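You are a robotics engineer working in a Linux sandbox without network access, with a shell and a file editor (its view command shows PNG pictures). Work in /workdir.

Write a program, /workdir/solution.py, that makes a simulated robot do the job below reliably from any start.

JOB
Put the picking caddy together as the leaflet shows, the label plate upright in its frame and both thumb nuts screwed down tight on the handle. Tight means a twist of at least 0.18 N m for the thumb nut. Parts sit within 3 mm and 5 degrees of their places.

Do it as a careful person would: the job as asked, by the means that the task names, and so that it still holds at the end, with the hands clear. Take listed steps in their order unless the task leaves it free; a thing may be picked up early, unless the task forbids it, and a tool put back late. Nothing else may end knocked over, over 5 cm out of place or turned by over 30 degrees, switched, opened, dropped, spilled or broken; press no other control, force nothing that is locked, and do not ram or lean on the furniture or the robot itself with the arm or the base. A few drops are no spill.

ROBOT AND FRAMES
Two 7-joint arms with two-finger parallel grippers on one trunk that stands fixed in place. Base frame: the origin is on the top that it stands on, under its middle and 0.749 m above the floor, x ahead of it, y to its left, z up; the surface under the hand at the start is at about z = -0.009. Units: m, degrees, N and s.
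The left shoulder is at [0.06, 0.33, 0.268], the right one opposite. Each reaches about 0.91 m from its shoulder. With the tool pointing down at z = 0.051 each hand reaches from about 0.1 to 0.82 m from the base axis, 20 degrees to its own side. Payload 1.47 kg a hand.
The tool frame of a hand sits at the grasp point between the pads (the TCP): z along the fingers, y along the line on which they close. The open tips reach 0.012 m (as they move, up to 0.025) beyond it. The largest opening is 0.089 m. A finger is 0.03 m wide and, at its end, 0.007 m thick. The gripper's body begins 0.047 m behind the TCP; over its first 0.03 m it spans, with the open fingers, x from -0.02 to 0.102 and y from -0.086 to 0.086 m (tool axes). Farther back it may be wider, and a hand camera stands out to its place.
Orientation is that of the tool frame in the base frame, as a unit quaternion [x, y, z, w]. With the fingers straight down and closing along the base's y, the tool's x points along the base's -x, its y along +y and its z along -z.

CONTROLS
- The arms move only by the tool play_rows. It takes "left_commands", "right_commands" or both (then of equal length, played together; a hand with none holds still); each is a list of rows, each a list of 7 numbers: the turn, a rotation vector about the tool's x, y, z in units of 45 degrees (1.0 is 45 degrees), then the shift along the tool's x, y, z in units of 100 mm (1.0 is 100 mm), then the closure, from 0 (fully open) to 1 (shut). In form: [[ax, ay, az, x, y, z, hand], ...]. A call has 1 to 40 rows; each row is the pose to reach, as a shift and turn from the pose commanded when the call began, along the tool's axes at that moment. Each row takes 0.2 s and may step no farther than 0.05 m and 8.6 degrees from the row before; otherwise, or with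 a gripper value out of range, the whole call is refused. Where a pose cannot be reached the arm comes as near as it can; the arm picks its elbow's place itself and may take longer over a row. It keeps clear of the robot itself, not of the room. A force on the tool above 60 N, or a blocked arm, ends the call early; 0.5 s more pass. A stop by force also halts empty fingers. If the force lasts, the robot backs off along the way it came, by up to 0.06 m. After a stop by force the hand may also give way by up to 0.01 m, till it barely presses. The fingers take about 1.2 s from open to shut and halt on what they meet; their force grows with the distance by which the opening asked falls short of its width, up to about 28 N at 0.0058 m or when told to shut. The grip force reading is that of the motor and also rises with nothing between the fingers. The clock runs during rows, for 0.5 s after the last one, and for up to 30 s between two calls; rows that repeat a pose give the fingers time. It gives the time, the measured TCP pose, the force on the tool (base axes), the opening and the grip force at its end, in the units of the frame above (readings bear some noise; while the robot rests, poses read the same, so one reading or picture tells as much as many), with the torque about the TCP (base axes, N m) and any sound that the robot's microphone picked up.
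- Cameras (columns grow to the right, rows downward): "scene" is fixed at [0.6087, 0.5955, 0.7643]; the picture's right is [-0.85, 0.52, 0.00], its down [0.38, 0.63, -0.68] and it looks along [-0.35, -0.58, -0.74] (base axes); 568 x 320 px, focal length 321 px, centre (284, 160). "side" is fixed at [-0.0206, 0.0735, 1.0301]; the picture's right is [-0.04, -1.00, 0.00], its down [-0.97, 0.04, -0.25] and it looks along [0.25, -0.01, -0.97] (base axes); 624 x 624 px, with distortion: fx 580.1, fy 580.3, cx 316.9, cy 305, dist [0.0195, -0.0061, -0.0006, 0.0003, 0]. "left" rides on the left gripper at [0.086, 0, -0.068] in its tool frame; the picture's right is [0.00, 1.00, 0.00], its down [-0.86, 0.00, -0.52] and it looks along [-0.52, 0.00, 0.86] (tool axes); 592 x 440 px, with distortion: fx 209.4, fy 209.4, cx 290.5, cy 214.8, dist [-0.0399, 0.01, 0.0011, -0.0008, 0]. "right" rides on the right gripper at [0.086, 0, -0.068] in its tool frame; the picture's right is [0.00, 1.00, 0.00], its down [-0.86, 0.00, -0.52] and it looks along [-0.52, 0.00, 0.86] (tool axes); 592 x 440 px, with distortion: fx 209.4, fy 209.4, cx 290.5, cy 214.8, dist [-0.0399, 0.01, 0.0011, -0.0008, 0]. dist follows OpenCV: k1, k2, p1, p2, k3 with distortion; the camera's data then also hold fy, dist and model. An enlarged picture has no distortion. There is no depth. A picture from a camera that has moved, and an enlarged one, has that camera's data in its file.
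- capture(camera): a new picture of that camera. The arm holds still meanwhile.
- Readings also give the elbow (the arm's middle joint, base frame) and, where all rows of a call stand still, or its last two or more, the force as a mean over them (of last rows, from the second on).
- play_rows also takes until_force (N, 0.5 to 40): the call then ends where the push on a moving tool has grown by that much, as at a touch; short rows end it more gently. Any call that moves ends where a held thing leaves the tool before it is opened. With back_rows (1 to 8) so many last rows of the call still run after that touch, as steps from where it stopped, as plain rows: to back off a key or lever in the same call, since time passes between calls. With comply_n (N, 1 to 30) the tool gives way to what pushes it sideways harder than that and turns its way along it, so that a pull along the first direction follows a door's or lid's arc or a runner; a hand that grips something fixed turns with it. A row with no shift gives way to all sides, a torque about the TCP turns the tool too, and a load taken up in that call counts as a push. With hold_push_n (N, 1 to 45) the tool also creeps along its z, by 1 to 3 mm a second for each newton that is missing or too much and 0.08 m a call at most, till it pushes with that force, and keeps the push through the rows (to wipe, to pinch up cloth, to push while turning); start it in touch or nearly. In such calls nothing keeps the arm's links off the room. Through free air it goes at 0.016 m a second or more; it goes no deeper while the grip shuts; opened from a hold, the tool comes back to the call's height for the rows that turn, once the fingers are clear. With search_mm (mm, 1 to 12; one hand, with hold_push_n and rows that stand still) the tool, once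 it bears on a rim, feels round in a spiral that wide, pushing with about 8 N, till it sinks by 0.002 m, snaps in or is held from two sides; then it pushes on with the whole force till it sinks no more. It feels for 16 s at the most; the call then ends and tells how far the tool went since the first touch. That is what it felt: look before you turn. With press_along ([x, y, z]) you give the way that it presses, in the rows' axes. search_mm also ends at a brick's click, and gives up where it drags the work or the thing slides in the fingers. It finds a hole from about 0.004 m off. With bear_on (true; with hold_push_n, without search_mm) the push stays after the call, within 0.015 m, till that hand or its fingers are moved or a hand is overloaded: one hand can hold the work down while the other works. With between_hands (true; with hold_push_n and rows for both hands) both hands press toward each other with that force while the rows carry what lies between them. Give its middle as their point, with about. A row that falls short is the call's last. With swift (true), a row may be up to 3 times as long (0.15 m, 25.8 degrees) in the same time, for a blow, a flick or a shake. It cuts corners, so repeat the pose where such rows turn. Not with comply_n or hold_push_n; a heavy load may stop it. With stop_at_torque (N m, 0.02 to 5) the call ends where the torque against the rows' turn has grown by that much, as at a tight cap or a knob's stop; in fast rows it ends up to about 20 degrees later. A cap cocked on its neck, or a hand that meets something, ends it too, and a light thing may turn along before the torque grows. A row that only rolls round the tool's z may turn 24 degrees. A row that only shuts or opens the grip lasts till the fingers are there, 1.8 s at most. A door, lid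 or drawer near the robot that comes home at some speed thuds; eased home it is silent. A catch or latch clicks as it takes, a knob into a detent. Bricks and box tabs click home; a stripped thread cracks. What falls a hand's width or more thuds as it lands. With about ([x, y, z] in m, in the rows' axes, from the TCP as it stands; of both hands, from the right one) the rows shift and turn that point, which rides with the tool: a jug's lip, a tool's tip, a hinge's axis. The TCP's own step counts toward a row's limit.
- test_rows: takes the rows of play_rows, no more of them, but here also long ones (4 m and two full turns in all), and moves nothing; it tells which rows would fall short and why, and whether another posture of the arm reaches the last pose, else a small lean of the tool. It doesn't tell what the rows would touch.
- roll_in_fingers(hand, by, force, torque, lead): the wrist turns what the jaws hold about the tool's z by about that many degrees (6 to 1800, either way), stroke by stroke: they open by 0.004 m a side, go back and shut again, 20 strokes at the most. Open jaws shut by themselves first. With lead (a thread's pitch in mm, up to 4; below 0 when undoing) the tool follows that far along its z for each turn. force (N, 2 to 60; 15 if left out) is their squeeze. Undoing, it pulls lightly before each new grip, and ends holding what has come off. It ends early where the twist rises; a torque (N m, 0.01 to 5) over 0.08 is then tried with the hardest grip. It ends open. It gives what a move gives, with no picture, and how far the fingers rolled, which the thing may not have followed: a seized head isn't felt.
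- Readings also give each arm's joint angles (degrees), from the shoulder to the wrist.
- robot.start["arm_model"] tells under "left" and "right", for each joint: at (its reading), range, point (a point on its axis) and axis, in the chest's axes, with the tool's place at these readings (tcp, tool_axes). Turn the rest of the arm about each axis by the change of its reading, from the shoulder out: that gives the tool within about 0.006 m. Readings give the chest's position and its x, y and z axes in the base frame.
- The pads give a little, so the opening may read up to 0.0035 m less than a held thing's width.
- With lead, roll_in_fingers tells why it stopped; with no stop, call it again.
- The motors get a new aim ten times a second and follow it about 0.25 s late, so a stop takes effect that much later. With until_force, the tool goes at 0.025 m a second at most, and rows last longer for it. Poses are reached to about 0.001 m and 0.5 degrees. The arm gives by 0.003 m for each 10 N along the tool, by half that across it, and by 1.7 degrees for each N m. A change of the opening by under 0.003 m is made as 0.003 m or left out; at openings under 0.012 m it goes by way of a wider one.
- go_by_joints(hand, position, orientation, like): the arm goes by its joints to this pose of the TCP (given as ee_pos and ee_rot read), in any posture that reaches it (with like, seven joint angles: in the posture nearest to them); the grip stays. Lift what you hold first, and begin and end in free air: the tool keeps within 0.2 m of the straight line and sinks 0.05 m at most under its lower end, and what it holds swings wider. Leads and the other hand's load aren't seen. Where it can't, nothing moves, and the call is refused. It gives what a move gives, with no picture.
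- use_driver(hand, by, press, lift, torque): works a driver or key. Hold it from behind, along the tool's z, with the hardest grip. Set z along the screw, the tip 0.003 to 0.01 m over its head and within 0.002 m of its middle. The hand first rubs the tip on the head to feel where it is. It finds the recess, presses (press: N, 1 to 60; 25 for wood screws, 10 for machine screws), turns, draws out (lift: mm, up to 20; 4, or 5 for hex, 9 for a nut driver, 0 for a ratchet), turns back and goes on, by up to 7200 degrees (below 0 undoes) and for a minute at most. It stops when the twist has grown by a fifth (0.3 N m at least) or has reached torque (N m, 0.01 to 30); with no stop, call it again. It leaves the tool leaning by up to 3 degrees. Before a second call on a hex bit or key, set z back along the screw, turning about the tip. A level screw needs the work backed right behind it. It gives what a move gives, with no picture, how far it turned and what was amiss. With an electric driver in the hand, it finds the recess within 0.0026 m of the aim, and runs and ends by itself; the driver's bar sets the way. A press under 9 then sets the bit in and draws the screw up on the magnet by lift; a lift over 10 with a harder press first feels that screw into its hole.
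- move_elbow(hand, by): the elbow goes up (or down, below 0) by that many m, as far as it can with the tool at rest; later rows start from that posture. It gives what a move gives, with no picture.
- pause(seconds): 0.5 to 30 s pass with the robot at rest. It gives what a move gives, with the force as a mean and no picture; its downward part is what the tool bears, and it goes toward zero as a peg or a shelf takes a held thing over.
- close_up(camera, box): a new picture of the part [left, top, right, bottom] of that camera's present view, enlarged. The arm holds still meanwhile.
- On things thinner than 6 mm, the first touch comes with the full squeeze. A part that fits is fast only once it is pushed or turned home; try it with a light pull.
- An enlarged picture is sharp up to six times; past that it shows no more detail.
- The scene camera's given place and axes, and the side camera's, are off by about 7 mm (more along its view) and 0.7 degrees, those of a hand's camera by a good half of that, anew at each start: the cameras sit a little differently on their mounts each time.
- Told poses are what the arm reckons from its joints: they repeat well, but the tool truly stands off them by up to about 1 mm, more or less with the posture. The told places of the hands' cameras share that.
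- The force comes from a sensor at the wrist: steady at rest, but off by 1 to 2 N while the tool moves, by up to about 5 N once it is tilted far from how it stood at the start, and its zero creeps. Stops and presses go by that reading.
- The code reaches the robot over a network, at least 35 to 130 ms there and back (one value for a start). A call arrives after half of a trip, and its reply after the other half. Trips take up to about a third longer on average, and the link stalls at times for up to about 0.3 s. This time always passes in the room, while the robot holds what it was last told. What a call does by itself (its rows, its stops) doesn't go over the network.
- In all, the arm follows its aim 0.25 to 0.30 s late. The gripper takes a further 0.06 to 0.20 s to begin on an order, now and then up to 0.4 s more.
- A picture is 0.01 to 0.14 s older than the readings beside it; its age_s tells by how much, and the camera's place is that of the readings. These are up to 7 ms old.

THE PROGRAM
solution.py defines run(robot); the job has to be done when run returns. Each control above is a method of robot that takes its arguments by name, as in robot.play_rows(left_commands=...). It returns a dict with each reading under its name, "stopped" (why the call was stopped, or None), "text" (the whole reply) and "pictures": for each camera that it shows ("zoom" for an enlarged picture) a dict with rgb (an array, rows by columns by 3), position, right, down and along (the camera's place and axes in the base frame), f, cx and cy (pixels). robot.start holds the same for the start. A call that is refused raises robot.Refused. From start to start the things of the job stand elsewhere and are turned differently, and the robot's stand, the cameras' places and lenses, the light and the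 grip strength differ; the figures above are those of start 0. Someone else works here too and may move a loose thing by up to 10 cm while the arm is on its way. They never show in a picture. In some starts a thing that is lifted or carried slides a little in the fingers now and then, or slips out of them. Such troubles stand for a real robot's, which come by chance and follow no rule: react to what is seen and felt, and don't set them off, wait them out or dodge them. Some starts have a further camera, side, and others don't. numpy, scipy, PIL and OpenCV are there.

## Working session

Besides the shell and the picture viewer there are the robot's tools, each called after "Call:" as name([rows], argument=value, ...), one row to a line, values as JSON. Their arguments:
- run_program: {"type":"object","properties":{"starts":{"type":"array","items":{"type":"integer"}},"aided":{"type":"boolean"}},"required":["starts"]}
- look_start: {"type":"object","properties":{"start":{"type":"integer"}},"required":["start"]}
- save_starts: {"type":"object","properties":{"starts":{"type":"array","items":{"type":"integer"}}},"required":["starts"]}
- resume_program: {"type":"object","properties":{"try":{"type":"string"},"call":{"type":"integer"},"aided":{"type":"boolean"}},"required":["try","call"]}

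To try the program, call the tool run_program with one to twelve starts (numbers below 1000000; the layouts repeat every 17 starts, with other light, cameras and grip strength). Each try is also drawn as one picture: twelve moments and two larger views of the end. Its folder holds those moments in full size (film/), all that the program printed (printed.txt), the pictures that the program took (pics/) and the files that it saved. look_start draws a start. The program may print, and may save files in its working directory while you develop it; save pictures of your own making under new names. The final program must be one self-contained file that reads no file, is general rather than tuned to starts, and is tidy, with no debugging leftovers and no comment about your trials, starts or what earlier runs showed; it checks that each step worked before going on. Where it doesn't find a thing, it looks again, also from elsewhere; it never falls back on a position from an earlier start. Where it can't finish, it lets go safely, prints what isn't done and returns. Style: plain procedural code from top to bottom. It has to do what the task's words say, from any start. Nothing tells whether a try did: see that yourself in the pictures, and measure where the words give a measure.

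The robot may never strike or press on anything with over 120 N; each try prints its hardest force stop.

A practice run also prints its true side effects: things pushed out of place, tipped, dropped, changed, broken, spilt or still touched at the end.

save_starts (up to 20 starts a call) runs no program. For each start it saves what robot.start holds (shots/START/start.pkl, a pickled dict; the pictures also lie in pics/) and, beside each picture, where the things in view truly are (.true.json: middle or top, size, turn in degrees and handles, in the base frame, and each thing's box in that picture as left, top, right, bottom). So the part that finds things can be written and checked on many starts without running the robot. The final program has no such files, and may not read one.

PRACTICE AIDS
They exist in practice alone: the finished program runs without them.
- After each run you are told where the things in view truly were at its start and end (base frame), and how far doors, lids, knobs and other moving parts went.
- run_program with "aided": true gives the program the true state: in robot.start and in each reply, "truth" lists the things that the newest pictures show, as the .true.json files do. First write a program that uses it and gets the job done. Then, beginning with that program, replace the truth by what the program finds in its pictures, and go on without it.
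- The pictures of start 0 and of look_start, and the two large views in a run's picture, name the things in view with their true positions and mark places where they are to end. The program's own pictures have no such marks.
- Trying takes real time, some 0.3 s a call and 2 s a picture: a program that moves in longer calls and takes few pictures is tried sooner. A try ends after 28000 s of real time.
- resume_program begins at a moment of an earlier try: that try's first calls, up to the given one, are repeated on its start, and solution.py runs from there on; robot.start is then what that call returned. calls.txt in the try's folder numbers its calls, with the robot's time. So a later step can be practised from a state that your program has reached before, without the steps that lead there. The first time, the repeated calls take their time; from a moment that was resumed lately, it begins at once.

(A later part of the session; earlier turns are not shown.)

```bash
cd /workdir && cat src/27_find.py src/30_motion.py src/50_look.py
```

```text
# ---------------------------------------------------------------- finding things

def likeness(colour, rgb):
    """How well pixels go with the name of a colour, from 0 to 1."""
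    r, g, b = np.moveaxis(rgb + 4, -1, 0)
    most = np.maximum(np.maximum(r, g), b)
    grey = np.minimum(np.minimum(r, g), b) / most
    first, second = {"green": (g / r - 1.2, g / b - 1.0), "dark": (grey - 0.5, 1 - most / 115),
                     "light": (grey - 0.62, most / 80 - 1), "yellow": (0.25 - np.abs(g / r - 0.93), 0.7 - grey),
                     "orange": (0.8 - g / r, 0.6 - grey)}[colour]
    return np.clip(0.5 + 5 * np.minimum(first, second), 0, 1)


def plan_view(views, grid, colour):
    """What the views agree on in a level plane: the direction of edges (as a doubled angle), and the colour."""
    total, weights = 0, 0.3
    for view in views:
        steep = -unit(grid[::4, ::4] - view.pose[:3, 3])[..., 2]
        weight = in_sight(view, grid[::4, ::4], STAND, 4 * MM) * np.clip(2.5 * steep - 1.2, 0, 1)
        if weight.any():
            image = sample(view.image, project(view, grid))
            dx, dy = np.gradient(image, axis=(0, 1))
            xx, xy, yy = (np.einsum("ijk,ijk->ij", a, b) for a, b in ((dx, dx), (dx, dy), (dy, dy)))
            size = xx + yy + (3 + 0.05 * image[..., 1]) ** 2
            weight = cv2.resize(weight, grid.shape[1::-1])[..., None]
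            total = total + weight * np.dstack([(xx - yy) / size, 2 * xy / size, likeness(colour, image)])
            weights = weights + weight
    return cv2.GaussianBlur((0 * grid + total / weights).astype(np.float32), (0, 0), 0.8)


def colour_share(shape, pose, views, boxes):
    spots = placed(pose, shape.spots)
    found = [sample(view.image, project(view, spots))[in_sight(view, spots, boxes)] for view in views]
    return likeness(shape.colour, np.concatenate(found)).sum() / (sum(map(len, found)) + 1)


def find(shape, views, low, high, table, boxes, count=1, taken=()):
    """The best poses of a shape between two corners of the table."""
    cell, level = 2 * MM, table + shape.foot + shape.level
    edges = shape.edges[(np.abs(shape.edges[:, 2] - shape.level) < 2 * MM) & (np.abs(shape.edges[:, 5]) < 0.1)]
    rim = int(np.hypot(*shape.edges[:, :2].T).max() / cell) + 2
    axes = [np.arange(a - rim * cell, b + rim * cell, cell) for a, b in zip(low, high)]
    grid = np.stack(np.meshgrid(*axes, [level], indexing="ij"), -1)[:, :, 0]
    plan = plan_view(views, grid, shape.colour)
    scores = np.full(np.array(plan.shape[:2]) - 2 * rim, -9.0)
    yaws = np.zeros_like(scores)
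    for yaw in np.arange(0, shape.period, 130 / rim):
        pattern = np.zeros((2 * rim + 1, 2 * rim + 1, 3), np.float32)
        (i, j), (k, m) = (np.round(placed(turn(z=yaw), points)[:, :2] / cell + rim).astype(int).T
                          for points in (edges[:, :3], shape.spots))
        x, y, _ = placed(turn(z=yaw), edges[:, 3:6]).T
        np.add.at(pattern, (i, j), np.c_[y * y - x * x, -2 * x * y, 0 * x] / len(i))
        np.add.at(pattern, (k, m, 2), 0.3 / len(k))
        score = cv2.matchTemplate(plan, pattern, cv2.TM_CCORR)
        yaws[score > scores] = yaw
        scores = np.maximum(scores, score)
    found = []
    for _ in range(count + len(taken) + 3):
        i, j = np.unravel_index(np.argmax(scores), scores.shape)
        first = scores[i, j]  # DEBUG
        cv2.circle(scores, (int(j), int(i)), 10, -9, -1)
        pose = shift(*grid[i + rim, j + rim, :2], table + shape.foot) @ turn(z=yaws[i, j])
        pose, support = fit(shape.edges, pose, views, leeway(8, 8, 4, 0, 0, 5), boxes, (8, 5, 3, 1.5, 0.8))
        share = colour_share(shape, pose, views, boxes)
        CANDIDATES.append((pose, first, support, share))  # DEBUG
        if support > 0.35 and share > 0.5:
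            found.append((support * share, pose))
    best = []
    for _, pose in sorted(found, key=lambda entry: -entry[0]):
        if all(apart(pose, other)[0] > 20 * MM for other in best + list(taken)):
            best.append(pose)
    return best[:count]
CANDIDATES = []  # DEBUG


# ---------------------------------------------------------------- moving the arms

def tool(job, hand):
    """The measured pose of a hand."""
    pose = shift(*job.reading[hand + "_ee_pos"])
    pose[:3, :3] = Rotation.from_quat(job.reading[hand + "_ee_rot"]).as_matrix()
    return pose


def as_rows(job, hand, poses):
    """Rows for a path, with turns that run on past half a circle."""
    rows, angles = [], np.zeros(3)
    for pose in poses:
        step = inv(job.aim[hand]) @ pose
        angles = min(twist(step), twist(step) - 360 * unit(twist(step)), key=lambda way: np.linalg.norm(way - angles))
        rows.append(np.r_[angles / 45, step[:3, 3] * 10, 1 - job.opening[hand] / WIDEST].tolist())
    return {hand + "_commands": rows}


def subdivide(start, path, stride):
    """Cut a path into rows that the robot takes."""
    poses = []
    for end in path:
        distance, angle = apart(start, end)
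        count = int(max(distance / stride, angle / 7.5)) + 1
        for part in np.arange(1, count + 1) / count:
            poses.append(shift(*(end - start)[:3, 3] * part) @ start @ turn(*twist(inv(start) @ end) * part))
        start = end
    return poses


def take_reading(job, hand, reading):
    """Keep a reading, and track what the hand holds."""
    job.reading, thing = reading, job.held
    if thing and thing.hand == hand:
        thing.pose = tool(job, hand) @ thing.in_hand
        if reading[hand + "_width"] < 0.3 * thing.grasp.width:
            job.held, thing.hand, thing.lost = None, None, True
            raise Setback("it slipped out of the fingers")


def play(job, hand, poses, **options):
    """Play poses as rows and keep track of the commanded pose. Gives the reason for a stop, or None."""
    for first in range(0, len(poses), 38):
        rows = poses[first:first + 38]
        reading = job.reading = job.robot.play_rows(**as_rows(job, hand, rows), **options)
        error = inv(rows[-1]) @ tool(job, hand)
        distance, angle = apart(error, np.eye(4))
        if reading["stopped"] and "as much as was asked" not in reading["stopped"] or not reading["stopped"] and (distance > 3 * MM or angle > 1): print("   play", (reading["stopped"] or "")[:190], round(distance * 1e3, 1), round(angle, 1), reading[hand + "_force"], reading[hand + "_width"], [l for l in reading["text"].split("\n") if "sound" in l or "heard" in l])  # DEBUG
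        near = not reading["stopped"] and distance < 2 * MM and apart(job.aim[hand], rows[-1])[0] < 0.1
        job.aim[hand] = (rows[-1] @ shift(*error[:3, 3] * (0.4 if near else 1))
                         @ turn(*twist(error) * (0.3 if angle < 1 else 1)))
        take_reading(job, hand, reading)
        if reading["stopped"] or distance > 10 * MM or angle > 4:
            return reading["stopped"] or "the arm fell short"
    return None


def follow(job, hand, path, stride=0.035, **options):
    """Go along a path that should be free."""
    stop = play(job, hand, subdivide(job.aim[hand], path, stride) + [path[-1]], **options)
    if stop:
        raise Setback(stop)


def grip(job, hand, opening):
    job.opening[hand] = opening
    play(job, hand, [job.aim[hand]] * 4)


def to_polar(hand, pose):
    """Radius and bearing from the shoulder, height, spin against the bearing, and lean."""
    x, y = pose[:2, 3] - SHOULDER[hand]
    axis = np.cross([0, 0, -1], pose[:3, 2])
    lean = unit(axis) * np.degrees(np.arctan2(np.linalg.norm(axis), -pose[2, 2]))
    bearing = np.degrees(np.arctan2(y, x))
    spin = (heading(turn(*-lean) @ pose @ DOWN) - bearing) % 360
    return np.array([np.hypot(x, y), bearing, pose[2, 3], spin, lean[0], lean[1]])


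def from_polar(hand, polar):
    radius, bearing, height, spin, *lean = polar
    x, y = SHOULDER[hand] + radius * turn(z=bearing)[:2, 0]
    return shift(x, y, height) @ turn(*lean) @ turn(z=spin + bearing) @ DOWN


def arc(hand, start, end, via=()):
    """A path round the shoulder, by way of some points, on which the wrist stays within its range."""
    stops = np.linspace(to_polar(hand, start), to_polar(hand, end), len(via) + 2)
    for stop, point in zip(stops[1:], via):
        stop[:2] = to_polar(hand, shift(*point) @ DOWN)[:2]
    path = []
    for a, step in zip(stops, np.diff(stops, axis=0)):
        count = int(max(abs(step[1]) / 20, abs(step[1] + step[3]) / 50, np.hypot(*step[4:]) / 30)) + 1
        path += [from_polar(hand, a + step * k / count) for k in range(1, count + 1)]
    return path


def parked(hand):
    return from_polar(hand, [0.38, 70 * SIDE[hand], 0.32, 180, 0, 0])


# ---------------------------------------------------------------- looking

def snapshot(job, hand, part=None):
    if part is None:
        picture = job.robot.capture(camera=hand)["pictures"][hand]
    else:
        picture = job.robot.close_up(camera=hand, box=part)["pictures"]["zoom"]
    return make_view(picture, tool(job, hand), job.reading[hand + "_width"], job.correction[hand])


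def close_views(job, hand, points, width=200):
    """Enlarged pictures, each of so many pixels of the hand camera's view, that cover the points."""
    lens, pose, views = job.lens[hand], tool(job, hand), []
    points = placed(lens.tool @ inv(pose), points)
    pixels = project(lens, points[in_sight(lens, points)])
    size, full = np.array([width, width * 3 // 4]), np.array(lens.rgb.shape[1::-1])
    while len(pixels) > 3 and len(views) < 4:
        covered = pixels[max(np.all(np.abs(pixels[:, None] - np.vstack([pixels, pixels.mean(0)])) < 0.45 * size, -1).T, key=sum)]
        corner = np.clip((covered.min(0) + covered.max(0) - size) / 2, 0, full - size).astype(int)
        views.append(snapshot(job, hand, np.r_[corner, corner + size].tolist()))
        pixels = pixels[np.any((pixels < corner) | (pixels > corner + size), 1)]
    return views


def camera_over(x, y, z, yaw, pitch):
    """The tool pose that brings a hand camera to a place."""
    return shift(x, y, z) @ turn(z=yaw) @ DOWN @ turn(y=pitch) @ shift(*-MOUNT[:3, 3])


def survey(job, hand, height):
    """Pictures of a hand's side of the table from high up, with the camera turned many ways."""
    take_turn(job, hand, WIDEST)
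    views = []
    for x, y, yaw, pitch in [(0.25, 0.62, 200, 10), (0.33, 0.50, 110, 15), (0.38, 0.42, 50, 15),
                             (0.42, 0.36, 180, 20), (0.40, 0.28, 290, 20), (0.32, 0.16, 270, 25),
                             (0.27, 0.12, 200, 0), (0.30, 0.07, 120, 20), (0.33, 0.05, 20, 15)]:
        path = way_to(job, hand, camera_over(x, y * SIDE[hand], height, yaw * SIDE[hand], pitch))
        if path:
            follow(job, hand, path)
            views.append(snapshot(job, hand))
    return views


def find_things(job, views):
    """List the things of the job. Those that the views don't show are marked as lost."""
    job.things, middle = [], np.zeros(2)
    for kind, count, low, high in [("tub", 1, (0.12, -0.5), (0.5, 0.5)), ("leaflet", 1, (0.1, -0.5), (0.5, 0.5)),
                                   ("divider", 4, (-0.1, 0.13), (0.2, 0.48)), ("label", 1, (-0.18, 0.14), (0.1, 0.4)),
                                   ("partition", 1, (-0.05, -0.42), (0.25, -0.15)),
                                   ("handle", 1, (-0.35, -0.58), (0.42, 0.3)), ("nut", 2, (-0.35, -0.58), (0.42, 0.3))]:
        poses = find(SHAPES[kind], views, middle + low, middle + high, job.table, obstacles(job), count)
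        for k in range(count):
            pose = poses[k] if k < len(poses) else shift(*middle + np.add(low, high) / 2)
            job.things.append(SimpleNamespace(kind=kind, shape=SHAPES[kind], pose=pose, lost=k >= len(poses),
                                              hand=None, seat=None, measured=True, tried=[]))
            print("found", kind, pose[:3, 3].round(4), round(heading(pose), 1), "LOST" * (k >= len(poses)))  # DEBUG
        middle = job.things[0].pose[:2, 3]
    job.tub = job.things[0]
    if job.tub.pose[0, 0] < 0:
        job.tub.pose = job.tub.pose @ turn(z=180)


def take_stock(job):
    """Calibrate both hand cameras, and find the things, the table's height and the plates' stands."""
    views = []
    for hand in HANDS:
        own = survey(job, hand, 0.40)
        job.correction[hand] = calibrate(own)
        for view in own:
            view.pose = view.pose @ job.correction[hand]
        job.lens[hand] = own[0]
        views += own
    find_things(job, views)
    if any(thing.lost for thing in job.things):
        find_things(job, views + survey(job, "right", 0.37) + survey(job, "left", 0.37))
    if job.tub.lost:
        raise Setback("the tub is not to be seen")
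    found = [thing for thing in job.things if not thing.lost]
    job.table = np.median([thing.pose[2, 3] - thing.shape.foot for thing in found]) - 0.3 * MM
    job.fixtures += moved(shift(z=job.table), [box(-999, 999, -999, 999, -99, -2)])
    print("table", round(job.table, 4), np.round([(t.pose[2, 3] - t.shape.foot - job.table) * 1e3 for t in found], 1))  # DEBUG
    for thing in found:
        thing.pose[2, 3] = job.table + thing.shape.foot
        if thing.shape.foot:
            length, width = (30, 25) if thing.kind == "divider" else (25, 19)
            job.fixtures += moved(thing.pose, [box(-length, length, s * 3, s * width, -5, 15) for s in (-1, 1)])


def best_fit(job, thing, views, play, pivot=np.eye(4)):
    """Fit a thing from several starts within its play. Gives its pose, or None if the views don't bear it out."""
    boxes, steps = obstacles(job, thing), leeway(3, 3, 3, 15, 15, 15)
    changes = [np.zeros(6)] + [np.eye(6)[k] * steps[k] * n * sign for k in range(6) for sign in (-1, 1)
                               for n in range(1, int(play[k] / steps[k] + 1.01))]
    pose, support = max((fit(thing.shape.edges, nudged(thing.pose @ pivot, change) @ inv(pivot), views, play, boxes,
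                             pivot=pivot) for change in changes), key=lambda result: result[1])
    share = colour_share(thing.shape, pose, views, boxes) if views else 0
    print("  refit", thing.kind, "held" if thing.hand else "", len(views), ((inv(thing.pose @ pivot) @ pose @ pivot)[:3, 3] * 1e3).round(1), twist(inv(thing.pose @ pivot) @ pose @ pivot).round(1), round(support, 2), round(share, 2))  # DEBUG
    note("refit", thing.kind, thing.hand, len(views), thing.pose, pose, job.tub.pose, boxes, play, pivot)  # DEBUG
    return pose if support > 0.3 and share > 0.5 else None


def look_at(job, hand, thing):
    return close_views(job, hand, placed(thing.pose, thing.shape.edges[:, :3]))


def viewpoints(hand, eye, point):
    """Tool poses from which a hand's camera sees a point from a place, the easiest first."""
    options = []
    for yaw, pitch in product(range(0, 360, 30), (-20, 0, 20, 40)):
        pose = camera_over(*eye, yaw, pitch)
        x, y, z = placed(inv(pose @ MOUNT), point)
        options.append((strain(hand, pose) + (x / z / 0.5) ** 2 + ((y / z + 0.3) / 0.3) ** 2 + abs(pitch) / 40, pose))
    return [pose for cost, pose in sorted(options, key=lambda option: option[0])[:4] if cost < 10]


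def look_round(job, point, spread, height):
    """Pictures of what lies round a point, from above and from several sides."""
    points = point + spread * np.array(list(product((-1, 0, 1), (-1, 0, 1), [0])))
    eyes = [point + height * np.r_[0.35 * turn(z=angle)[:2, 0], 1] for angle in (45, 135, 225, 315)]
    views = []
    for hand in sorted(HANDS, key=lambda hand: abs(np.hypot(*point[:2] - SHOULDER[hand]) - 0.4) + 0.05 * (hand in job.parked)):
        missed = []
        for eye in eyes:
            take_turn(job, hand, WIDEST)
            path = next(filter(None, (way_to(job, hand, pose) for pose in viewpoints(hand, eye, point))), None)
            if path:
                follow(job, hand, path)
                views += close_views(job, hand, points, int(np.clip(750 * spread / height, 150, 400)))
            else:
                missed.append(eye)
        eyes = missed
    return views


def search(job, thing):
    """Find a thing that is not where it was."""
    taken = [other.pose for other in job.things if other.kind == thing.kind and other is not thing]
    point = np.r_[thing.pose[:2, 3], job.table]
    views = look_round(job, point, 0.13, 0.32)
    note("search", thing.kind, len(views), point, job.table, obstacles(job, thing), job.tub.pose)  # DEBUG
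    found = find(thing.shape, views, point[:2] - 0.14, point[:2] + 0.14, job.table, obstacles(job, thing), 1, taken)
    if not found:
        raise Setback("it is nowhere to be seen")
    print("  search", ((inv(thing.pose) @ found[0])[:3, 3] * 1e3).round(1))  # DEBUG
    thing.pose, thing.lost = found[0], False
```

```bash
cd /workdir && cat src/40_plan.py
```

```text
# ---------------------------------------------------------------- planning the ways

def raised(pose, height):
    return shift(z=height) @ pose


def obstacles(job, *ignored):
    things = [thing for thing in job.things if not thing.lost and all(thing is not other for other in ignored)]
    return job.fixtures + [part for thing in things for part in moved(thing.pose, thing.shape.boxes)]


def surroundings(job, hand, *ignored):
    """The obstacles and the other hand."""
    return obstacles(job, *ignored) + moved(tool(job, OTHER[hand]), hand_boxes(job.reading[OTHER[hand] + "_width"]))


def clearance(boxes, others, enough=0.05):
    """The gap that two sets of boxes leave at least."""
    (a, half_a), (b, half_b) = (map(np.array, zip(*group)) for group in (boxes, others))
    between = (a[:, None] - b)[..., :3, 3]
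    spans = [np.einsum("nij,nj->ni", np.abs(pose[:, :3, :3]), half) for pose, half in ((a, half_a), (b, half_b))]
    i, j = np.nonzero((np.abs(between) - spans[0][:, None] - spans[1]).max(-1) < enough)
    axes_a, axes_b = a[i, :3, :3], b[j, :3, :3]
    across = np.cross(axes_a[..., None], axes_b[..., None, :], axis=1).reshape(-1, 3, 9)
    axes = unit(np.concatenate([axes_a, axes_b, across + 1e-9], -1).swapaxes(1, 2))
    gaps = (np.abs(axes @ between[i, j, :, None]) - np.abs(axes @ axes_a) @ half_a[i, :, None]
            - np.abs(axes @ axes_b) @ half_b[j, :, None])
    return gaps.max(1).min(initial=enough)


def detours(job, hand, start, end):
    """Lists of points by which to carry a thing round the open tub rather than across it, best first."""
    x, y, _ = placed(inv(job.tub.pose), end[:3, 3])
    around = placed(job.tub.pose, [(0.125, y, 0), (0.125, 0.17, 0), (x, 0.17, 0), (-0.125, 0.17, 0),
                                   (-0.125, y, 0), (-0.125, -0.17, 0), (x, -0.17, 0), (0.125, -0.17, 0)])
    options = [around[np.array([k + 3 * way, k + way, k])[-count:] % 8]
               for k, (way, count) in product((0, 2, 4, 6), [(1, 1), (1, 2), (-1, 2), (1, 3), (-1, 3)])]

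    def cost(via):
        stops = np.array([pose[:3, 3] for pose in [start] + arc(hand, start, end, via)])
        points = placed(inv(job.tub.pose), np.linspace(stops[:-1], stops[1:], 20, axis=1).reshape(-1, 3))[:, :2]
        return np.hypot(*np.diff(points, axis=0).T) @ (1 + 6 * np.all(np.abs(points[1:]) < [0.1, 0.14], 1))

    direct = cost(())
    return [via for via in sorted(options, key=cost)[:2] if cost(via) < direct - 0.05]


def routes(job, hand, start, end, body, load, room, vias=()):
    """Paths up, round the shoulder and down on which a hand's body and its load stay clear of the room."""
    tight = []
    for via in [*vias, ()]:
        for height in (0.13, 0.17, 0.21, 0.27, 0.37):
            first, last = (raised(pose, max(job.table + height - pose[2, 3], 0)) for pose in (start, end))
            path = [first] + arc(hand, first, last, via)
            gap = min(clearance(moved(pose, body + load), room, 12 * MM) for pose in subdivide(first, path, 0.015))
            if all(clearance(moved(pose, body), room, 1 * MM) > 0 for pose in subdivide(last, [end], 0.015)):
                if gap >= 12 * MM:
                    yield path + [end]
                elif gap > 1 * MM:
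                    tight.insert(0, path + [end])
    yield from tight


def in_reach(job, hand, path):
    try:
        text = job.robot.test_rows(**as_rows(job, hand, path))["text"]
    except job.robot.Refused:
        return False
    if "every row is in reach" not in text: note("reach", hand, len(path), text[:260].replace("\n", " "))  # DEBUG
    return "every row is in reach" in text


def way_to(job, hand, end):
    """A free path for a hand that its arm can follow, or None."""
    held = job.held if job.held and job.held.hand == hand else None
    load = moved(held.in_hand, held.shape.boxes) if held else []
    vias = detours(job, hand, job.aim[hand], end) if held and held.kind not in ("partition", "handle") else []
    paths = routes(job, hand, job.aim[hand], end, hand_boxes(job.reading[hand + "_width"]), load,
                   surroundings(job, hand, held), vias)
    return next((path for path in paths if in_reach(job, hand, path)), None)


def travel(job, hand, end):
    path = way_to(job, hand, end)
    if path is None:
        raise Setback("there is no free way")
    follow(job, hand, path)


def park(job, hand):
    if hand not in job.parked:
        travel(job, hand, parked(hand))
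        job.reading = job.robot.move_elbow(hand=hand, by=0.2)
        job.aim[hand] = tool(job, hand)
        job.parked.add(hand)


def take_turn(job, hand, opening):
    """Clear the way for an empty hand and set its fingers."""
    if not job.held:
        park(job, OTHER[hand])
    job.parked.discard(hand)
    if job.opening[hand] != opening:
        grip(job, hand, opening)


def strain(hand, pose):
    """How awkward a pose is for an arm."""
    points = placed(pose, [(0, 0, -0.25), (0, 0, 0), MOUNT[:3, 3]])
    radius, bearing, _, spin = to_polar(hand, pose @ shift(z=-0.25))[:4]
    crowding = 0.22 - np.hypot(*(points[:, :2] - SHOULDER[OTHER[hand]]).T).min()
    return ((max(0.27 - radius, radius - 0.6, 0) / 0.055) ** 2 + (max(crowding, 0) / 0.04) ** 2
            + ((spin - 180) / 135) ** 6 + (max(abs(bearing - 20 * SIDE[hand]) - 90, 0) / 12) ** 2)


# ---------------------------------------------------------------- choosing grasps

def grasps(shape):
    """Tool poses that hold a shape, in its frame. A pitched finger's leading corner goes as deep as the bite."""
    for place, yaw, pitch in product(shape.holds, (0, 180), (0, 15, -15, 30, -30, 42, -42)):
        if pitch == 0 or place.bite > 10 * MM:
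            corner = 15 * MM * np.sign(pitch)
            pose = (place.anchor @ turn(z=yaw) @ shift(corner * (abs(pitch) / 45 - 1), 0, place.bite)
                    @ turn(y=pitch) @ shift(corner, 0, -tip_reach(place.width)))
            yield SimpleNamespace(**{**vars(place), "pose": pose, "cost": place.cost + abs(pitch) / 8})


def poised(thing, grasp, gap=20 * MM):
    """The tool pose from which the fingers go straight into a grasp."""
    return thing.pose @ grasp.pose @ shift(z=-grasp.bite - gap)


def cramp(pose, opening, room):
    """A cost for the lack of room round a hand."""
    gap = clearance(moved(pose, hand_boxes(opening)), room, 5 * MM)
    return (5 * MM - gap) / (2 * MM) if gap > 1 * MM else np.inf


def pick_options(job, thing):
    """The costs, hands and grasps with which a thing can be taken or is held."""
    options = [(0.0, thing.hand, thing.grasp)] if thing.hand else []
    for hand in set(HANDS) - {thing.hand}:
        room = surroundings(job, hand, thing) if thing.hand else obstacles(job, thing)
        for grasp in grasps(thing.shape):
            pose = thing.pose @ grasp.pose
            cost = grasp.cost + strain(hand, pose) + 0.3 * (hand in job.parked) + 3 * (1 + pose[2, 2]) ** 2
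            if pose[2, 2] < 0.2 and cost < 20:
                options.append((cost + cramp(pose, grasp.opening, room), hand, grasp))
    return sorted((option for option in options if option[0] < 20), key=lambda option: option[:2])


def turned(thing, pose):
    """The poses in which a thing looks the same."""
    return [pose @ turn(z=yaw) for yaw in range(0, 360, thing.shape.period)]


def setting_costs(hand, grasp, goals, room):
    """The costs and poses of those goals at which a hand can set a thing."""
    costs = [(strain(hand, goal @ grasp.pose), goal) for goal in goals if (goal @ grasp.pose)[2, 2] < -0.6]
    return [(cost + cramp(goal @ grasp.pose, grasp.opening, room), goal) for cost, goal in costs if cost < 15]


def seating_costs(job, thing, seat, hand, grasp, room):
    """The same for its seat. That needs a grasp from the top, and for a nut one along its axis."""
    from_top = grasp.pose[2, 2] < (-0.99 if thing.kind == "nut" else -0.7)
    return setting_costs(hand, grasp, turned(thing, job.tub.pose @ seat) if from_top else [], room)


def free_places(job, thing, room):
    """Poses on the table, between the arms, in which a thing can be set down."""
    poses = [shift(x, y, job.table) @ turn(z=yaw) for x in np.arange(0.26, 0.5, 0.04)
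             for y in np.arange(-0.48, 0.5, 0.04) for yaw in range(0, thing.shape.period, 90)]
    around = [(centre, half) for centre, half in room if centre[2, 3] > job.table]
    poses = [pose for pose in poses if clearance(moved(pose, thing.shape.boxes), around) > 40 * MM]
    poses.sort(key=lambda pose: apart(pose, thing.pose)[0] + 1.5 * abs(pose[1, 3]))
    return [goal for pose in poses[:2] for goal in turned(thing, pose)]


def meeting_costs(job, hand, grasp, onward, room):
    """The costs and poses at which a hand can hold a thing out for the other to take with one of the onward grasps."""
    body = moved(grasp.pose, hand_boxes(grasp.opening))
    cost, second = next(((cost, other) for cost, other in onward if cramp(other.pose, other.opening, body) < 1), (0, None))
    options = []
    for y, yaw, lean in product((-0.2, 0, 0.2), (-35, 0, 35), (0, -40)) if second else ():
        a, b = grasp.pose[:3, 2], second.pose[:3, 2]
        pose = np.eye(4)
        pose[:3, :3] = Rotation.align_vectors([SIDE[hand] * Y, -Z], [b - a, a + b - 0.01 * grasp.pose[:3, 0]])[0].as_matrix()
        pose = shift(0.36, y, 0.21) @ turn(z=yaw) @ turn(y=lean) @ pose @ shift(*-grasp.anchor[:3, 3])
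        over_tub = max(0.22 - abs(y - job.tub.pose[1, 3]), 0) / 0.1
        options.append((cost + over_tub + (abs(yaw) - lean) / 70 + strain(OTHER[hand], pose @ second.pose)
                        + cramp(pose @ second.pose, second.opening, room) + strain(hand, pose @ grasp.pose)
                        + cramp(pose @ grasp.pose, grasp.opening, room), pose))
    return sorted(options, key=lambda option: option[0])[:4]


def carry_options(job, thing, seat):
    """The ways to get a thing on: to its seat, to a better place on the table, or to the other hand."""
    room, options, onward = obstacles(job, thing), [], {}
    for hand in HANDS:
        costs = [(grasp.cost + min([cost for cost, _ in seating_costs(job, thing, seat, hand, grasp, room)] + [9]), grasp)
                 for grasp in grasps(thing.shape)]
        onward[hand] = sorted(costs, key=lambda option: option[0])[:40]
    least = min(onward[hand][0][0] for hand in HANDS)
    places = [] if thing.shape.foot else free_places(job, thing, room)
    for cost, hand, grasp in pick_options(job, thing)[:50]:
        ends = [("table", extra + least + 5, goal) for extra, goal in setting_costs(hand, grasp, places, room)]
        if thing.measured:
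            ends += [("seat", *end) for end in seating_costs(job, thing, seat, hand, grasp, room)]
        if thing.kind != "nut":
            ends += [("hand", extra + 10, goal) for extra, goal in meeting_costs(job, hand, grasp, onward[OTHER[hand]], room)]
        for purpose, extra, goal in ends:
            repeats = sum(np.allclose(goal @ grasp.pose, pose, atol=0.02) for pose in thing.tried)
            options.append(SimpleNamespace(cost=cost + extra + repeats * (1 if purpose == "seat" else 5),
                                           hand=hand, grasp=grasp, goal=goal, purpose=purpose))
    return sorted((option for option in options if option.cost < 45), key=lambda option: option.cost)


def plan_carry(job, thing, seat):
    """The best of the ways to get a thing on that the arm can follow, or None."""
    ways, room = {}, obstacles(job, thing)
    for plan in carry_options(job, thing, seat)[:400]:
        hand, grasp = plan.hand, plan.grasp
        start, key = thing.pose @ grasp.pose, (hand, id(grasp))
        if key not in ways and hand != thing.hand:
            take_turn(job, hand, grasp.opening)
            way = way_to(job, hand, poised(thing, grasp))
            ways[key] = way + [start] if way and in_reach(job, hand, way + [start]) else None
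        if ways.get(key, []) is not None:
            load = moved(inv(grasp.pose), thing.shape.boxes)
            onward = islice(routes(job, hand, start, plan.goal @ grasp.pose, hand_boxes(grasp.width), load, room), 3)
            if thing.hand == OTHER[hand] or any(in_reach(job, hand, ways.get(key, []) + path) for path in onward):
                thing.tried.append(plan.goal @ grasp.pose)
                print(" plan", thing.kind, hand, "%s%.1f" % (plan.purpose, plan.cost), to_polar(hand, start).round(2), to_polar(hand, plan.goal @ grasp.pose).round(2), len(ways), grasp.width, (grasp.anchor[:3, 3] * 1e3).round())  # DEBUG
                return plan
    return None
```

```bash
cd /workdir && cat src/90_run.py rec.py mock.py dev.py tab.py
```

```text
# ---------------------------------------------------------------- taking and setting

def spy(job, hand, thing, what):  # DEBUG
    if not job.robot.start.get("truth"): return  # DEBUG
    reply = job.robot.close_up(camera=hand, box=[150, 150, 430, 360] if thing.kind in ("divider", "label") else [230, 200, 350, 290] if thing.kind == "nut" else [70, 30, 510, 360])  # DEBUG
    names = {'partition': 'long partition', 'divider': 'short divider', 'label': 'label plate', 'handle': 'carry handle', 'nut': 'thumb nut'}  # DEBUG
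    mid = placed(thing.pose, [0, 0, {'partition': 0.0335, 'label': 0.025, 'nut': 0.008}.get(thing.kind, 0.032)])  # DEBUG
    for t in sorted([t for t in reply.get("truth") or [] if t["name"] == names[thing.kind]], key=lambda t: np.linalg.norm(t["centre"] - mid))[:1]:  # DEBUG
        print("  spy", what, (tool(job, hand)[:3, :3].T @ (t["centre"] - mid) * 1e3).round(1), "tilt", t["tilt"], "in tub", (placed(inv(job.tub.pose), t["centre"]) * 1e3).round(1))  # DEBUG


def let_go(job, hand, grasp):
    """Open the fingers and draw them back."""
    if job.held and job.held.hand == hand:
        job.held.hand = job.held = None
    grip(job, hand, grasp.opening)
    follow(job, hand, [job.aim[hand] @ shift(z=-grasp.bite - 20 * MM)], 0.015)


def take(job, thing, hand, grasp):
    """Take a thing from where it rests, or from the other hand."""
    travel(job, hand, poised(thing, grasp))
    play = leeway(3, 3, 0, 0, 0, 15 if thing.kind == "nut" else 4)
    pose = best_fit(job, thing, look_at(job, hand, thing), play, grasp.anchor)
    if pose is None:
        raise Setback("it is not where it was")
    thing.pose = pose
    follow(job, hand, [poised(thing, grasp, 10 * MM), pose @ grasp.pose], until_force=6)
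    grip(job, hand, 0)
    print("  gripped", job.reading[hand + "_width"], job.reading[hand + "_force"], ((inv(tool(job, hand)) @ pose @ grasp.pose)[:3, 3] * 1e3).round(1))  # DEBUG
    if abs(job.reading[hand + "_width"] - grasp.width) > min(0.4 * grasp.width, 4 * MM):
        let_go(job, hand, grasp)
        raise Setback("the fingers did not get it")
    error = inv(tool(job, hand)) @ pose @ grasp.pose
    thing.in_hand = shift(error[0, 3], 0, error[2, 3]) @ turn(y=twist(error)[1]) @ inv(grasp.pose)
    giver = (thing.hand, thing.grasp) if thing.hand else None
    job.held, thing.hand, thing.grasp = thing, hand, grasp
    if giver:
        let_go(job, *giver)
        park(job, giver[0])


def check_hold(job, thing):
    """See how a thing sits in the fingers now."""
    play = {"handle": leeway(0, 0, 12, 2, 3, 0.5), "nut": leeway(0, 1, 9)}.get(thing.kind, leeway(0, 1, 0))
    pose = best_fit(job, thing, look_at(job, thing.hand, thing), play, thing.grasp.anchor @ shift(z=8 * MM))
    if pose is not None:
        thing.pose, thing.in_hand = pose, inv(tool(job, thing.hand)) @ pose


def lower(job, thing, goal, entry, force):
    """Lower a held thing till it bears, gently at its guides and at the end. Gives its height over the goal."""
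    target, rows = goal @ inv(thing.in_hand), [job.aim[thing.hand]]
    for height, stride in ((entry + 10 * MM, 5), (entry - 5 * MM, 1.5), (10 * MM, 5), (-4 * MM, 1.5)):
        if height < rows[-1][2, 3] - target[2, 3]:
            rows += subdivide(rows[-1], [raised(target, height)], stride * MM)
    play(job, thing.hand, rows[1:], until_force=force)
    print("  down", ((inv(goal) @ thing.pose)[:3, 3] * 1e3).round(1), job.reading[thing.hand + "_force"], job.reading[thing.hand + "_ft_torque"])  # DEBUG
    return thing.pose[2, 3] - goal[2, 3]


def feel_in(job, thing, goal):
    """Feel round for the way in. Gives the thing's height over the goal."""
    hand = thing.hand
    play(job, hand, [job.aim[hand]] * 10, hold_push_n=8, search_mm=4, press_along=(-job.aim[hand][2, :3]).tolist())
    print("  feel", ((inv(goal) @ thing.pose)[:3, 3] * 1e3).round(1), [l for l in job.reading["text"].split("\n") if not l.startswith(("left", "right", "chest"))])  # DEBUG
    return thing.pose[2, 3] - goal[2, 3]


def insert(job, thing, seat):
    """Bring a held thing over its seat, take a close look, and lower it in."""
    hand, shape = thing.hand, thing.shape
    travel(job, hand, raised(job.tub.pose @ seat @ inv(thing.in_hand), shape.entry + 25 * MM))
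    for _ in range(3):
        pose = best_fit(job, job.tub, look_at(job, hand, job.tub), leeway(2, 2, 0, 0, 0, 0.5))
        job.tub.pose = job.tub.pose if pose is None else pose
        check_hold(job, thing)
        spy(job, hand, thing, "hover")  # DEBUG
        goal = job.tub.pose @ seat
        if lower(job, thing, goal, shape.entry, 7) < shape.slack or feel_in(job, thing, goal) < shape.slack:
            spy(job, hand, thing, "in")  # DEBUG
            return
        spy(job, hand, thing, "stuck")  # DEBUG
        follow(job, hand, [raised(job.aim[hand], goal[2, 3] + shape.entry + 25 * MM - thing.pose[2, 3])], 0.005)
    thing.measured = False
    raise Setback("it does not go in")


def offset_from_seat(job, hand, thing, seat):
    """How high a thing stands over its seat, as a hand's camera sees it."""
    thing.pose = job.tub.pose @ seat
    play = {"handle": leeway(0, 1, 6, 0, 1, 0.5), "nut": leeway(0, 0, 9, 0, 0, 15)}.get(thing.kind, leeway(0, 1, 3, 0, 0, 1))
    pose = best_fit(job, thing, look_at(job, hand, thing), play)
    if pose is None:
        raise Setback("it is not in its place")
    thing.pose = pose
    return apart(pose, job.tub.pose @ seat)[0]


def screw_down(job, nut, seat):
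    """Turn a nut that is held on its stud till it is tight."""
    hand, grasp = nut.hand, nut.grasp
    nut.hand = job.held = None
    for _ in range(5):
        job.reading = job.robot.roll_in_fingers(hand=hand, by=1080, force=20, torque=0.26, lead=1.0)
        job.aim[hand] = tool(job, hand)
        print("  roll", [l for l in job.reading["text"].split("\n") if not l.startswith(("left", "right", "chest", "clock"))])  # DEBUG
        if job.reading["stopped"]:
            break
    tight = "torque asked for" in (job.reading["stopped"] or "")
    let_go(job, hand, grasp)
    if not tight:
        raise Setback("it did not come tight")


# ---------------------------------------------------------------- the job

def install(job, thing, seat):
    """Take one step toward getting a thing into its seat. Tells whether it is there."""
    plan = plan_carry(job, thing, seat)
    if plan is None:
        raise Setback("no hand can take it")
    hand, grasp = plan.hand, plan.grasp
    if hand != thing.hand:
        take(job, thing, hand, grasp)
    if plan.purpose == "hand":
        travel(job, hand, plan.goal @ grasp.pose)
    elif plan.purpose == "table":
        travel(job, hand, raised(plan.goal @ inv(thing.in_hand), 25 * MM))
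        lower(job, thing, plan.goal, 0, 5)
        let_go(job, hand, grasp)
        thing.pose, thing.measured = plan.goal, True
    else:
        seat = inv(job.tub.pose) @ plan.goal
        insert(job, thing, seat)
        if thing.kind == "nut":
            screw_down(job, thing, seat)
        else:
            let_go(job, hand, grasp)
        return offset_from_seat(job, hand, thing, seat) < 2.5 * MM
    return False


def run(robot):
    job = SimpleNamespace(robot=robot, reading=robot.start, opening=dict.fromkeys(HANDS, WIDEST), parked=set(),
                          correction=dict.fromkeys(HANDS, np.eye(4)), lens={}, things=[], fixtures=list(STAND),
                          table=-5 * MM, held=None)
    np.set_printoptions(suppress=True, linewidth=200)  # DEBUG
    job.aim = {hand: tool(job, hand) for hand in HANDS}
    for hand in HANDS:
        up = raised(job.aim[hand], max(0.32 - job.aim[hand][2, 3], 0))
        follow(job, hand, [up, up @ turn(z=job.reading[hand + "_joint angles"][6] * SIDE[hand] / 3)])
        park(job, hand)
    take_stock(job)
    for kind, seat in SEATS:
        thing = min((thing for thing in job.things if thing.kind == kind and thing.seat is None), key=lambda thing: thing.pose[1, 3])
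        for _ in range(4):
            try:
                if thing.lost:
                    search(job, thing)
                if install(job, thing, seat):
                    print("DONE", kind)
                    break
            except (Setback, robot.Refused) as setback:
                print("SETBACK", kind, setback)
                if "nowhere" in str(setback): break
                thing.lost = thing.hand is None
        if thing.hand: let_go(job, thing.hand, thing.grasp)
        thing.seat = seat
    for hand in HANDS:
        park(job, hand)


NOTES = []
def note(*a): pass
_run = run
def run(robot):
    import pickle, sys, traceback
    log = []
    def strip(r):
        r = dict(r); r['pictures'] = {k: {a: b for a, b in v.items() if a != 'rgb'} for k, v in r['pictures'].items()}; return r
    class Rec:
        start = robot.start; Refused = robot.Refused
        def __getattr__(self, name):
            def call(**k):
                try: r = getattr(robot, name)(**k)
                except robot.Refused as e:
                    log.append((name, k, str(e))); raise
                log.append((name, k, strip(r))); return r
            return call
    class Out:
        f = open('log.txt', 'w'); new = True
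        def write(self, s):
            if self.new: self.f.write('[%d] ' % len(log))
            self.f.write(s); self.new = s.endswith('\n')
        def flush(self): self.f.flush()
    global note
    def note(*a): NOTES.append((len(log),) + a)
    old, sys.stdout = sys.stdout, Out()
    try: _run(Rec())
    except Exception: print(traceback.format_exc()[-900:].rstrip() + ' CRASH')
    finally:
        sys.stdout.flush(); sys.stdout = old
        pickle.dump(NOTES, open('notes.pkl', 'wb'))
        pickle.dump((strip(robot.start), log), open('rec.pkl', 'wb'))
        print(''.join(open('log.txt').readlines()[-1:])[:100])
"""kinematic smoke test: python3 mock.py start [kind-to-drop]"""
from dev import *
import prog as P
S=int(sys.argv[1]); DROP=sys.argv[2:] 
T=truth(S); start=pickle.load(open('shots/%d/start.pkl'%(S%17),'rb'))
for k,n in (('divider',4),('nut',2),('handle',1),('label',1),('partition',1),('leaflet',1)): assert len(T.get(k,[]))==n,('truth lacks',k)
if T['tub'][0][0,0]<0: T['tub'][0]=T['tub'][0]@turn(z=180)
W=[SimpleNamespace(kind=k,pose=p,hands={}) for k in T for p in T[k]]; table=T['handle'][0][2,3]; rng=np.random.default_rng(S)
class R:
    class Refused(Exception): pass
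    def __init__(s):
        s.start=start; j=SimpleNamespace(reading=start); s.p={h:tool(j,h) for h in HANDS}; s.w=dict.fromkeys(HANDS,WIDEST); s.n=0; s.pics=0; s.rows=0
    def read(s,stop=None):
        s.n+=1; r=dict(start,stopped=stop,text='',pictures={})
        for h in HANDS: r[h+'_ee_pos']=s.p[h][:3,3].tolist(); r[h+'_ee_rot']=Rotation.from_matrix(s.p[h][:3,:3]).as_quat().tolist(); r[h+'_width']=s.w[h]
        return r
    def play_rows(s,**k):
        h='left' if 'left_commands' in k else 'right'; rows=k[h+'_commands']; p0=s.p[h]; assert 0<len(rows)<=40; s.rows+=len(rows)
        for r in rows:
            p=p0@shift(*np.array(r[3:6])/10)@turn(*np.array(r[:3])*45); d,a=apart(p,s.p[h]); assert d<.05 and a<8.6 and 0<=r[6]<=1; s.p[h]=p
            if r[6]==1 and not any(h in w.hands for w in W):
                s.w[h]=0
                for w in W:
                    for q in ([w.pose@turn(z=y) for y in range(0,360,SHAPES[w.kind].period)] if w.kind not in('tub','leaflet') and apart(w.pose,p)[0]<.15 else []):
                        for g in grasps(SHAPES[w.kind]):
                            d,a=apart(q@g.pose,p)
                            if d<.002 and a<2: w.hands[h]=inv(p)@w.pose; s.w[h]=g.width; w.t=0
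            elif r[6]<1:
                s.w[h]=(1-r[6])*WIDEST
                for w in W: w.hands.pop(h,None)
            for w in W:
                if h in w.hands:
                    w.pose=p@w.hands[h]; w.t+=1
                    if w.kind in DROP and w.t==10:
                        DROP.remove(w.kind); w.hands={}; s.w[h]=0
                        w.pose=shift(*placed(T['tub'][0],[rng.uniform(-.05,.15),rng.choice([-.42,-.2]),0])[:2],table)@turn(z=rng.uniform(0,360))@{'nut':np.eye(4),'handle':shift(z=.013)@turn(x=95),'partition':shift(z=.007)@turn(x=90)}.get(w.kind,shift(z=.0015)@turn(x=90))
                        return s.read('the held thing left the tool')
                    for z in [table]+[(T['tub'][0]@seat)[2,3] for kk,seat in SEATS if kk==w.kind and apart(w.pose,T['tub'][0]@seat)[0]<.02]:
                        if 'until_force' in k and w.pose[2,3]<z: return s.read('as much as was asked')
        return s.read()
    def test_rows(s,**k):
        h='left' if 'left_commands' in k else 'right'; s.n+=1; assert len(k[h+'_commands'])<=40
        ok=all(0.17<to_polar(h,s.p[h]@shift(*np.array(r[3:6])/10)@turn(*np.array(r[:3])*45)@shift(z=-.25))[0]<0.7 for r in k[h+'_commands'])
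        return dict(text='every row is in reach' if ok else 'no')
    def move_elbow(s,**k): return s.read()
    def roll_in_fingers(s,hand,**k):
        s.w[hand]=.04
        for w in W: w.hands={}
        return s.read('the twist at the wrist rose to the torque asked for')
    def capture(s,camera,box=None):
        s.pics+=1; c=s.p[camera]@MOUNT; p=dict(start['pictures'][camera],position=c[:3,3],right=c[:3,0],down=c[:3,1],along=c[:3,2])
        if box: assert 0<=box[0]<box[2]<=592 and 0<=box[1]<box[3]<=440
        return dict(pictures={camera:p,'zoom':p})
    close_up=capture
P.calibrate=lambda v: np.eye(4)
P.find=lambda shape,views,low,high,table,boxes,count=1,taken=(): [w.pose.copy() for w in W if SHAPES[w.kind] is shape][:count]
def nearest(thing):
    return min((w.pose@turn(z=y) for w in W if w.kind==thing.kind for y in range(0,360,thing.shape.period)),key=lambda p:np.dot(apart(p,thing.pose),[1,1e-4]))
_bf=P.best_fit
def bf(job,thing,views,*a):
    if rng.random()<.1: _bf(job,thing,views,*a)
    if not views: print('NO VIEWS',thing.kind)
    p=nearest(thing); return p if apart(p,thing.pose)[0]<.01 else None
P.best_fit=bf
if hasattr(P,'find_fallen'): P.find_fallen=lambda job,thing,*a: nearest(thing)
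t0=time.time(); r=R(); P.run(r); print('calls',r.n,'pics',r.pics,'rows',r.rows,'cpu',round(time.time()-t0))
import sys,pickle,glob,os,time,importlib
import numpy as np, cv2
from PIL import Image
os.system('sh /workdir/build.sh')
import prog; from prog import *
from orth import sheet
np.set_printoptions(suppress=True,linewidth=200,precision=4)
def load(d):
    start,log=pickle.load(open(d+'/rec.pkl','rb'))
    files=sorted((f for f in glob.glob(d+'/pics/*.png') if not os.path.basename(f).startswith('000_')),key=lambda f:int(os.path.basename(f).split('_')[0])); k=0
    for name,a,r in log:
        if isinstance(r,dict):
            for c,p in r['pictures'].items(): p['file']=files[k]; k+=1
    for c,p in start['pictures'].items():
        p['file']=d+'/pics/000_%s.png'%c
        if os.path.exists(p['file']): p['rgb']=np.array(Image.open(p['file']).convert('RGB'))
    return start,log
def pic(p):
    p=dict(p); p['rgb']=np.array(Image.open(p['file']).convert('RGB')); return p
def raw_views(d,corr=None,calls=None):
    start,log=load(d); job=SimpleNamespace(reading=start); out=[]
    for n,(name,a,r) in enumerate(log):
        if not isinstance(r,dict): continue
        if 'left_ee_pos' in r: job.reading=r
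        for c,p in r['pictures'].items():
            h=a['camera']
            if calls is not None and n+1 not in calls: continue
            v=make_view(pic(p),tool(job,h),job.reading[h+'_width'],np.eye(4) if corr is None else corr[h]); v.hand=h; v.call=n+1; v.truth=r.get('truth'); out.append(v)
    return out
def draw(v,items,scale=1,boxes=(),gain=1.3):
    im=cv2.resize((255*(v.rgb/255)**(1/gain)).astype(np.uint8),None,fx=scale,fy=scale,interpolation=cv2.INTER_CUBIC)
    for k,(e,T) in enumerate(items):
        if isinstance(e,str): e=SHAPES[e].edges
        for p in outline(v,e,T,boxes)[2]: cv2.circle(im,tuple(np.round(((p+.5)*scale-.5)*16).astype(int).tolist()),20,[(255,0,255),(0,255,255),(255,0,0)][k%3],-1,cv2.LINE_AA,4)
    cv2.putText(im,str(getattr(v,'call','')),(4,14),0,0.5,(255,255,255),1)
    return im
NAMES={'caddy tub':'tub','long partition':'partition','short divider':'divider','label plate':'label','carry handle':'handle','thumb nut':'nut','leaflet':'leaflet'}
def truth(s):
    import json; out={}
    for f in glob.glob('/workdir/shots/%d/pics/*.true.json'%(s%17)):
        for t in json.load(open(f))['things']:
            n=NAMES[t['name']]; T=shift(*t['centre'][:2],t['foot_top_z'][0])@turn(z=t['yaw'])
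            if n=='tub': T=T@turn(z=90)@shift(0.0035)
            out[n,tuple(t['centre'])]=T
    res={}
    for (n,_),T in out.items(): res.setdefault(n,[]).append(T)
    if 'tub' not in res: res['tub']=[res['partition'][0]@turn(z=90)@shift(-0.1,0.275,-0.005)]
    return res
def corr_of(d):
    import re
    L=[l for l in open(d+'/log.txt') if 'marks' in l]; c={}
    for h,l in zip(HANDS,L):
        a,b=[np.array(x.split(),float) for x in re.findall(r'\[([-\d\. ]+)\]',l)[1:]]; c[h]=nudged(np.eye(4),np.r_[a*1e-3,np.radians(b)])
    return c
def refits(d,kinds):
    N=[n for n in pickle.load(open(d+'/notes.pkl','rb')) if n[1]=='refit']; 
    V={v.call:v for v in raw_views(d,corr_of(d),{c for n in N if n[2] in kinds for c in range(n[0]-n[4]+1,n[0]+1)})}
    out=[]
    for k,n in enumerate(N):
        if n[2] in kinds: out.append(SimpleNamespace(call=n[0],kind=n[2],hand=n[3],views=[V[c] for c in range(n[0]-n[4]+1,n[0]+1) if c in V],before=n[5],pose=n[6],tub=n[7],boxes=n[8],prev=N[k-1][2],d=d))
    return out
def fits(d,kinds,lo=0,hi=1e9):
    N=[n for n in pickle.load(open(d+'/notes.pkl','rb')) if n[1]=='refit' and n[2] in kinds and lo<=n[0]<=hi]
    V={v.call:v for v in raw_views(d,corr_of(d),{c for n in N for c in range(n[0]-n[4]+1,n[0]+1)})}
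    return [SimpleNamespace(call=n[0],kind=n[2],held=n[3],views=[V[c] for c in range(n[0]-n[4]+1,n[0]+1) if c in V],before=n[5],pose=n[6],tub=n[7],boxes=n[8],play=n[9],pivot=n[10],d=d) for n in N]
def grid(ims,cols,name='pics/m.png'):
    h=max(i.shape[0] for i in ims); w=max(i.shape[1] for i in ims); ims=[np.pad(i,((0,h-i.shape[0]),(0,w-i.shape[1]),(0,0))) for i in ims]
    ims+=[0*ims[0]]*(-len(ims)%cols); Image.fromarray(np.vstack([np.hstack(ims[k:k+cols]) for k in range(0,len(ims),cols)])).save(name)
import sys,re,glob
for d in sorted(glob.glob('runs/%s*'%sys.argv[1]),key=lambda d:int(d.split('start')[1])):
    print('==',d); rows=['']
    for l in open(d+'/log.txt'):
        l=re.sub(r' +',' ',l.strip()).replace('[ ','[').replace(' ]',']'); l=re.sub(r'-?0\.(?=[ \]])','0',l); p=l.split(); B=re.findall(r'\[.*?\]',l)
        if len(p)<2 or p[1] in ('found','marks','table','gripped') and 'LOST' not in l: continue
        if p[1]=='plan': rows.append('%s %s %s %s'%(p[0],p[2][:4],p[3][0],p[4]))
        elif p[1]=='spy': rows[-1]+=' %s%s'%(p[2][0],B[1]) if p[2]=='hover' else ' %s z%s t%s'%(p[2],B[2].split()[-1][:-1],p[p.index('tilt')+1])
        elif p[1]=='down': rows[-1]+=' down '+B[1].split()[-1][:-1]
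        elif p[1]=='feel': rows[-1]+=' FEEL'+B[1]
        elif p[1]=='refit': rows[-1]+=' %s%s%s'%('T' if p[2]=='tub' else 'H' if 'held' in l else 'R',B[1],p[-2])
        elif p[1]=='roll': rows[-1]+=' r'+re.search(r'rolled: ([-\d]+)',l).group(1)+('!' if 'stopped' in l else '')
        elif p[1]=='DONE': rows[-1]+=' OK'
        else: rows[-1]+=' |'+l[:110]+'|'
    print('   done',sum(r.count(' OK') for r in rows))
    for r in rows:
        if r and re.search(sys.argv[2],r): print(r)
```

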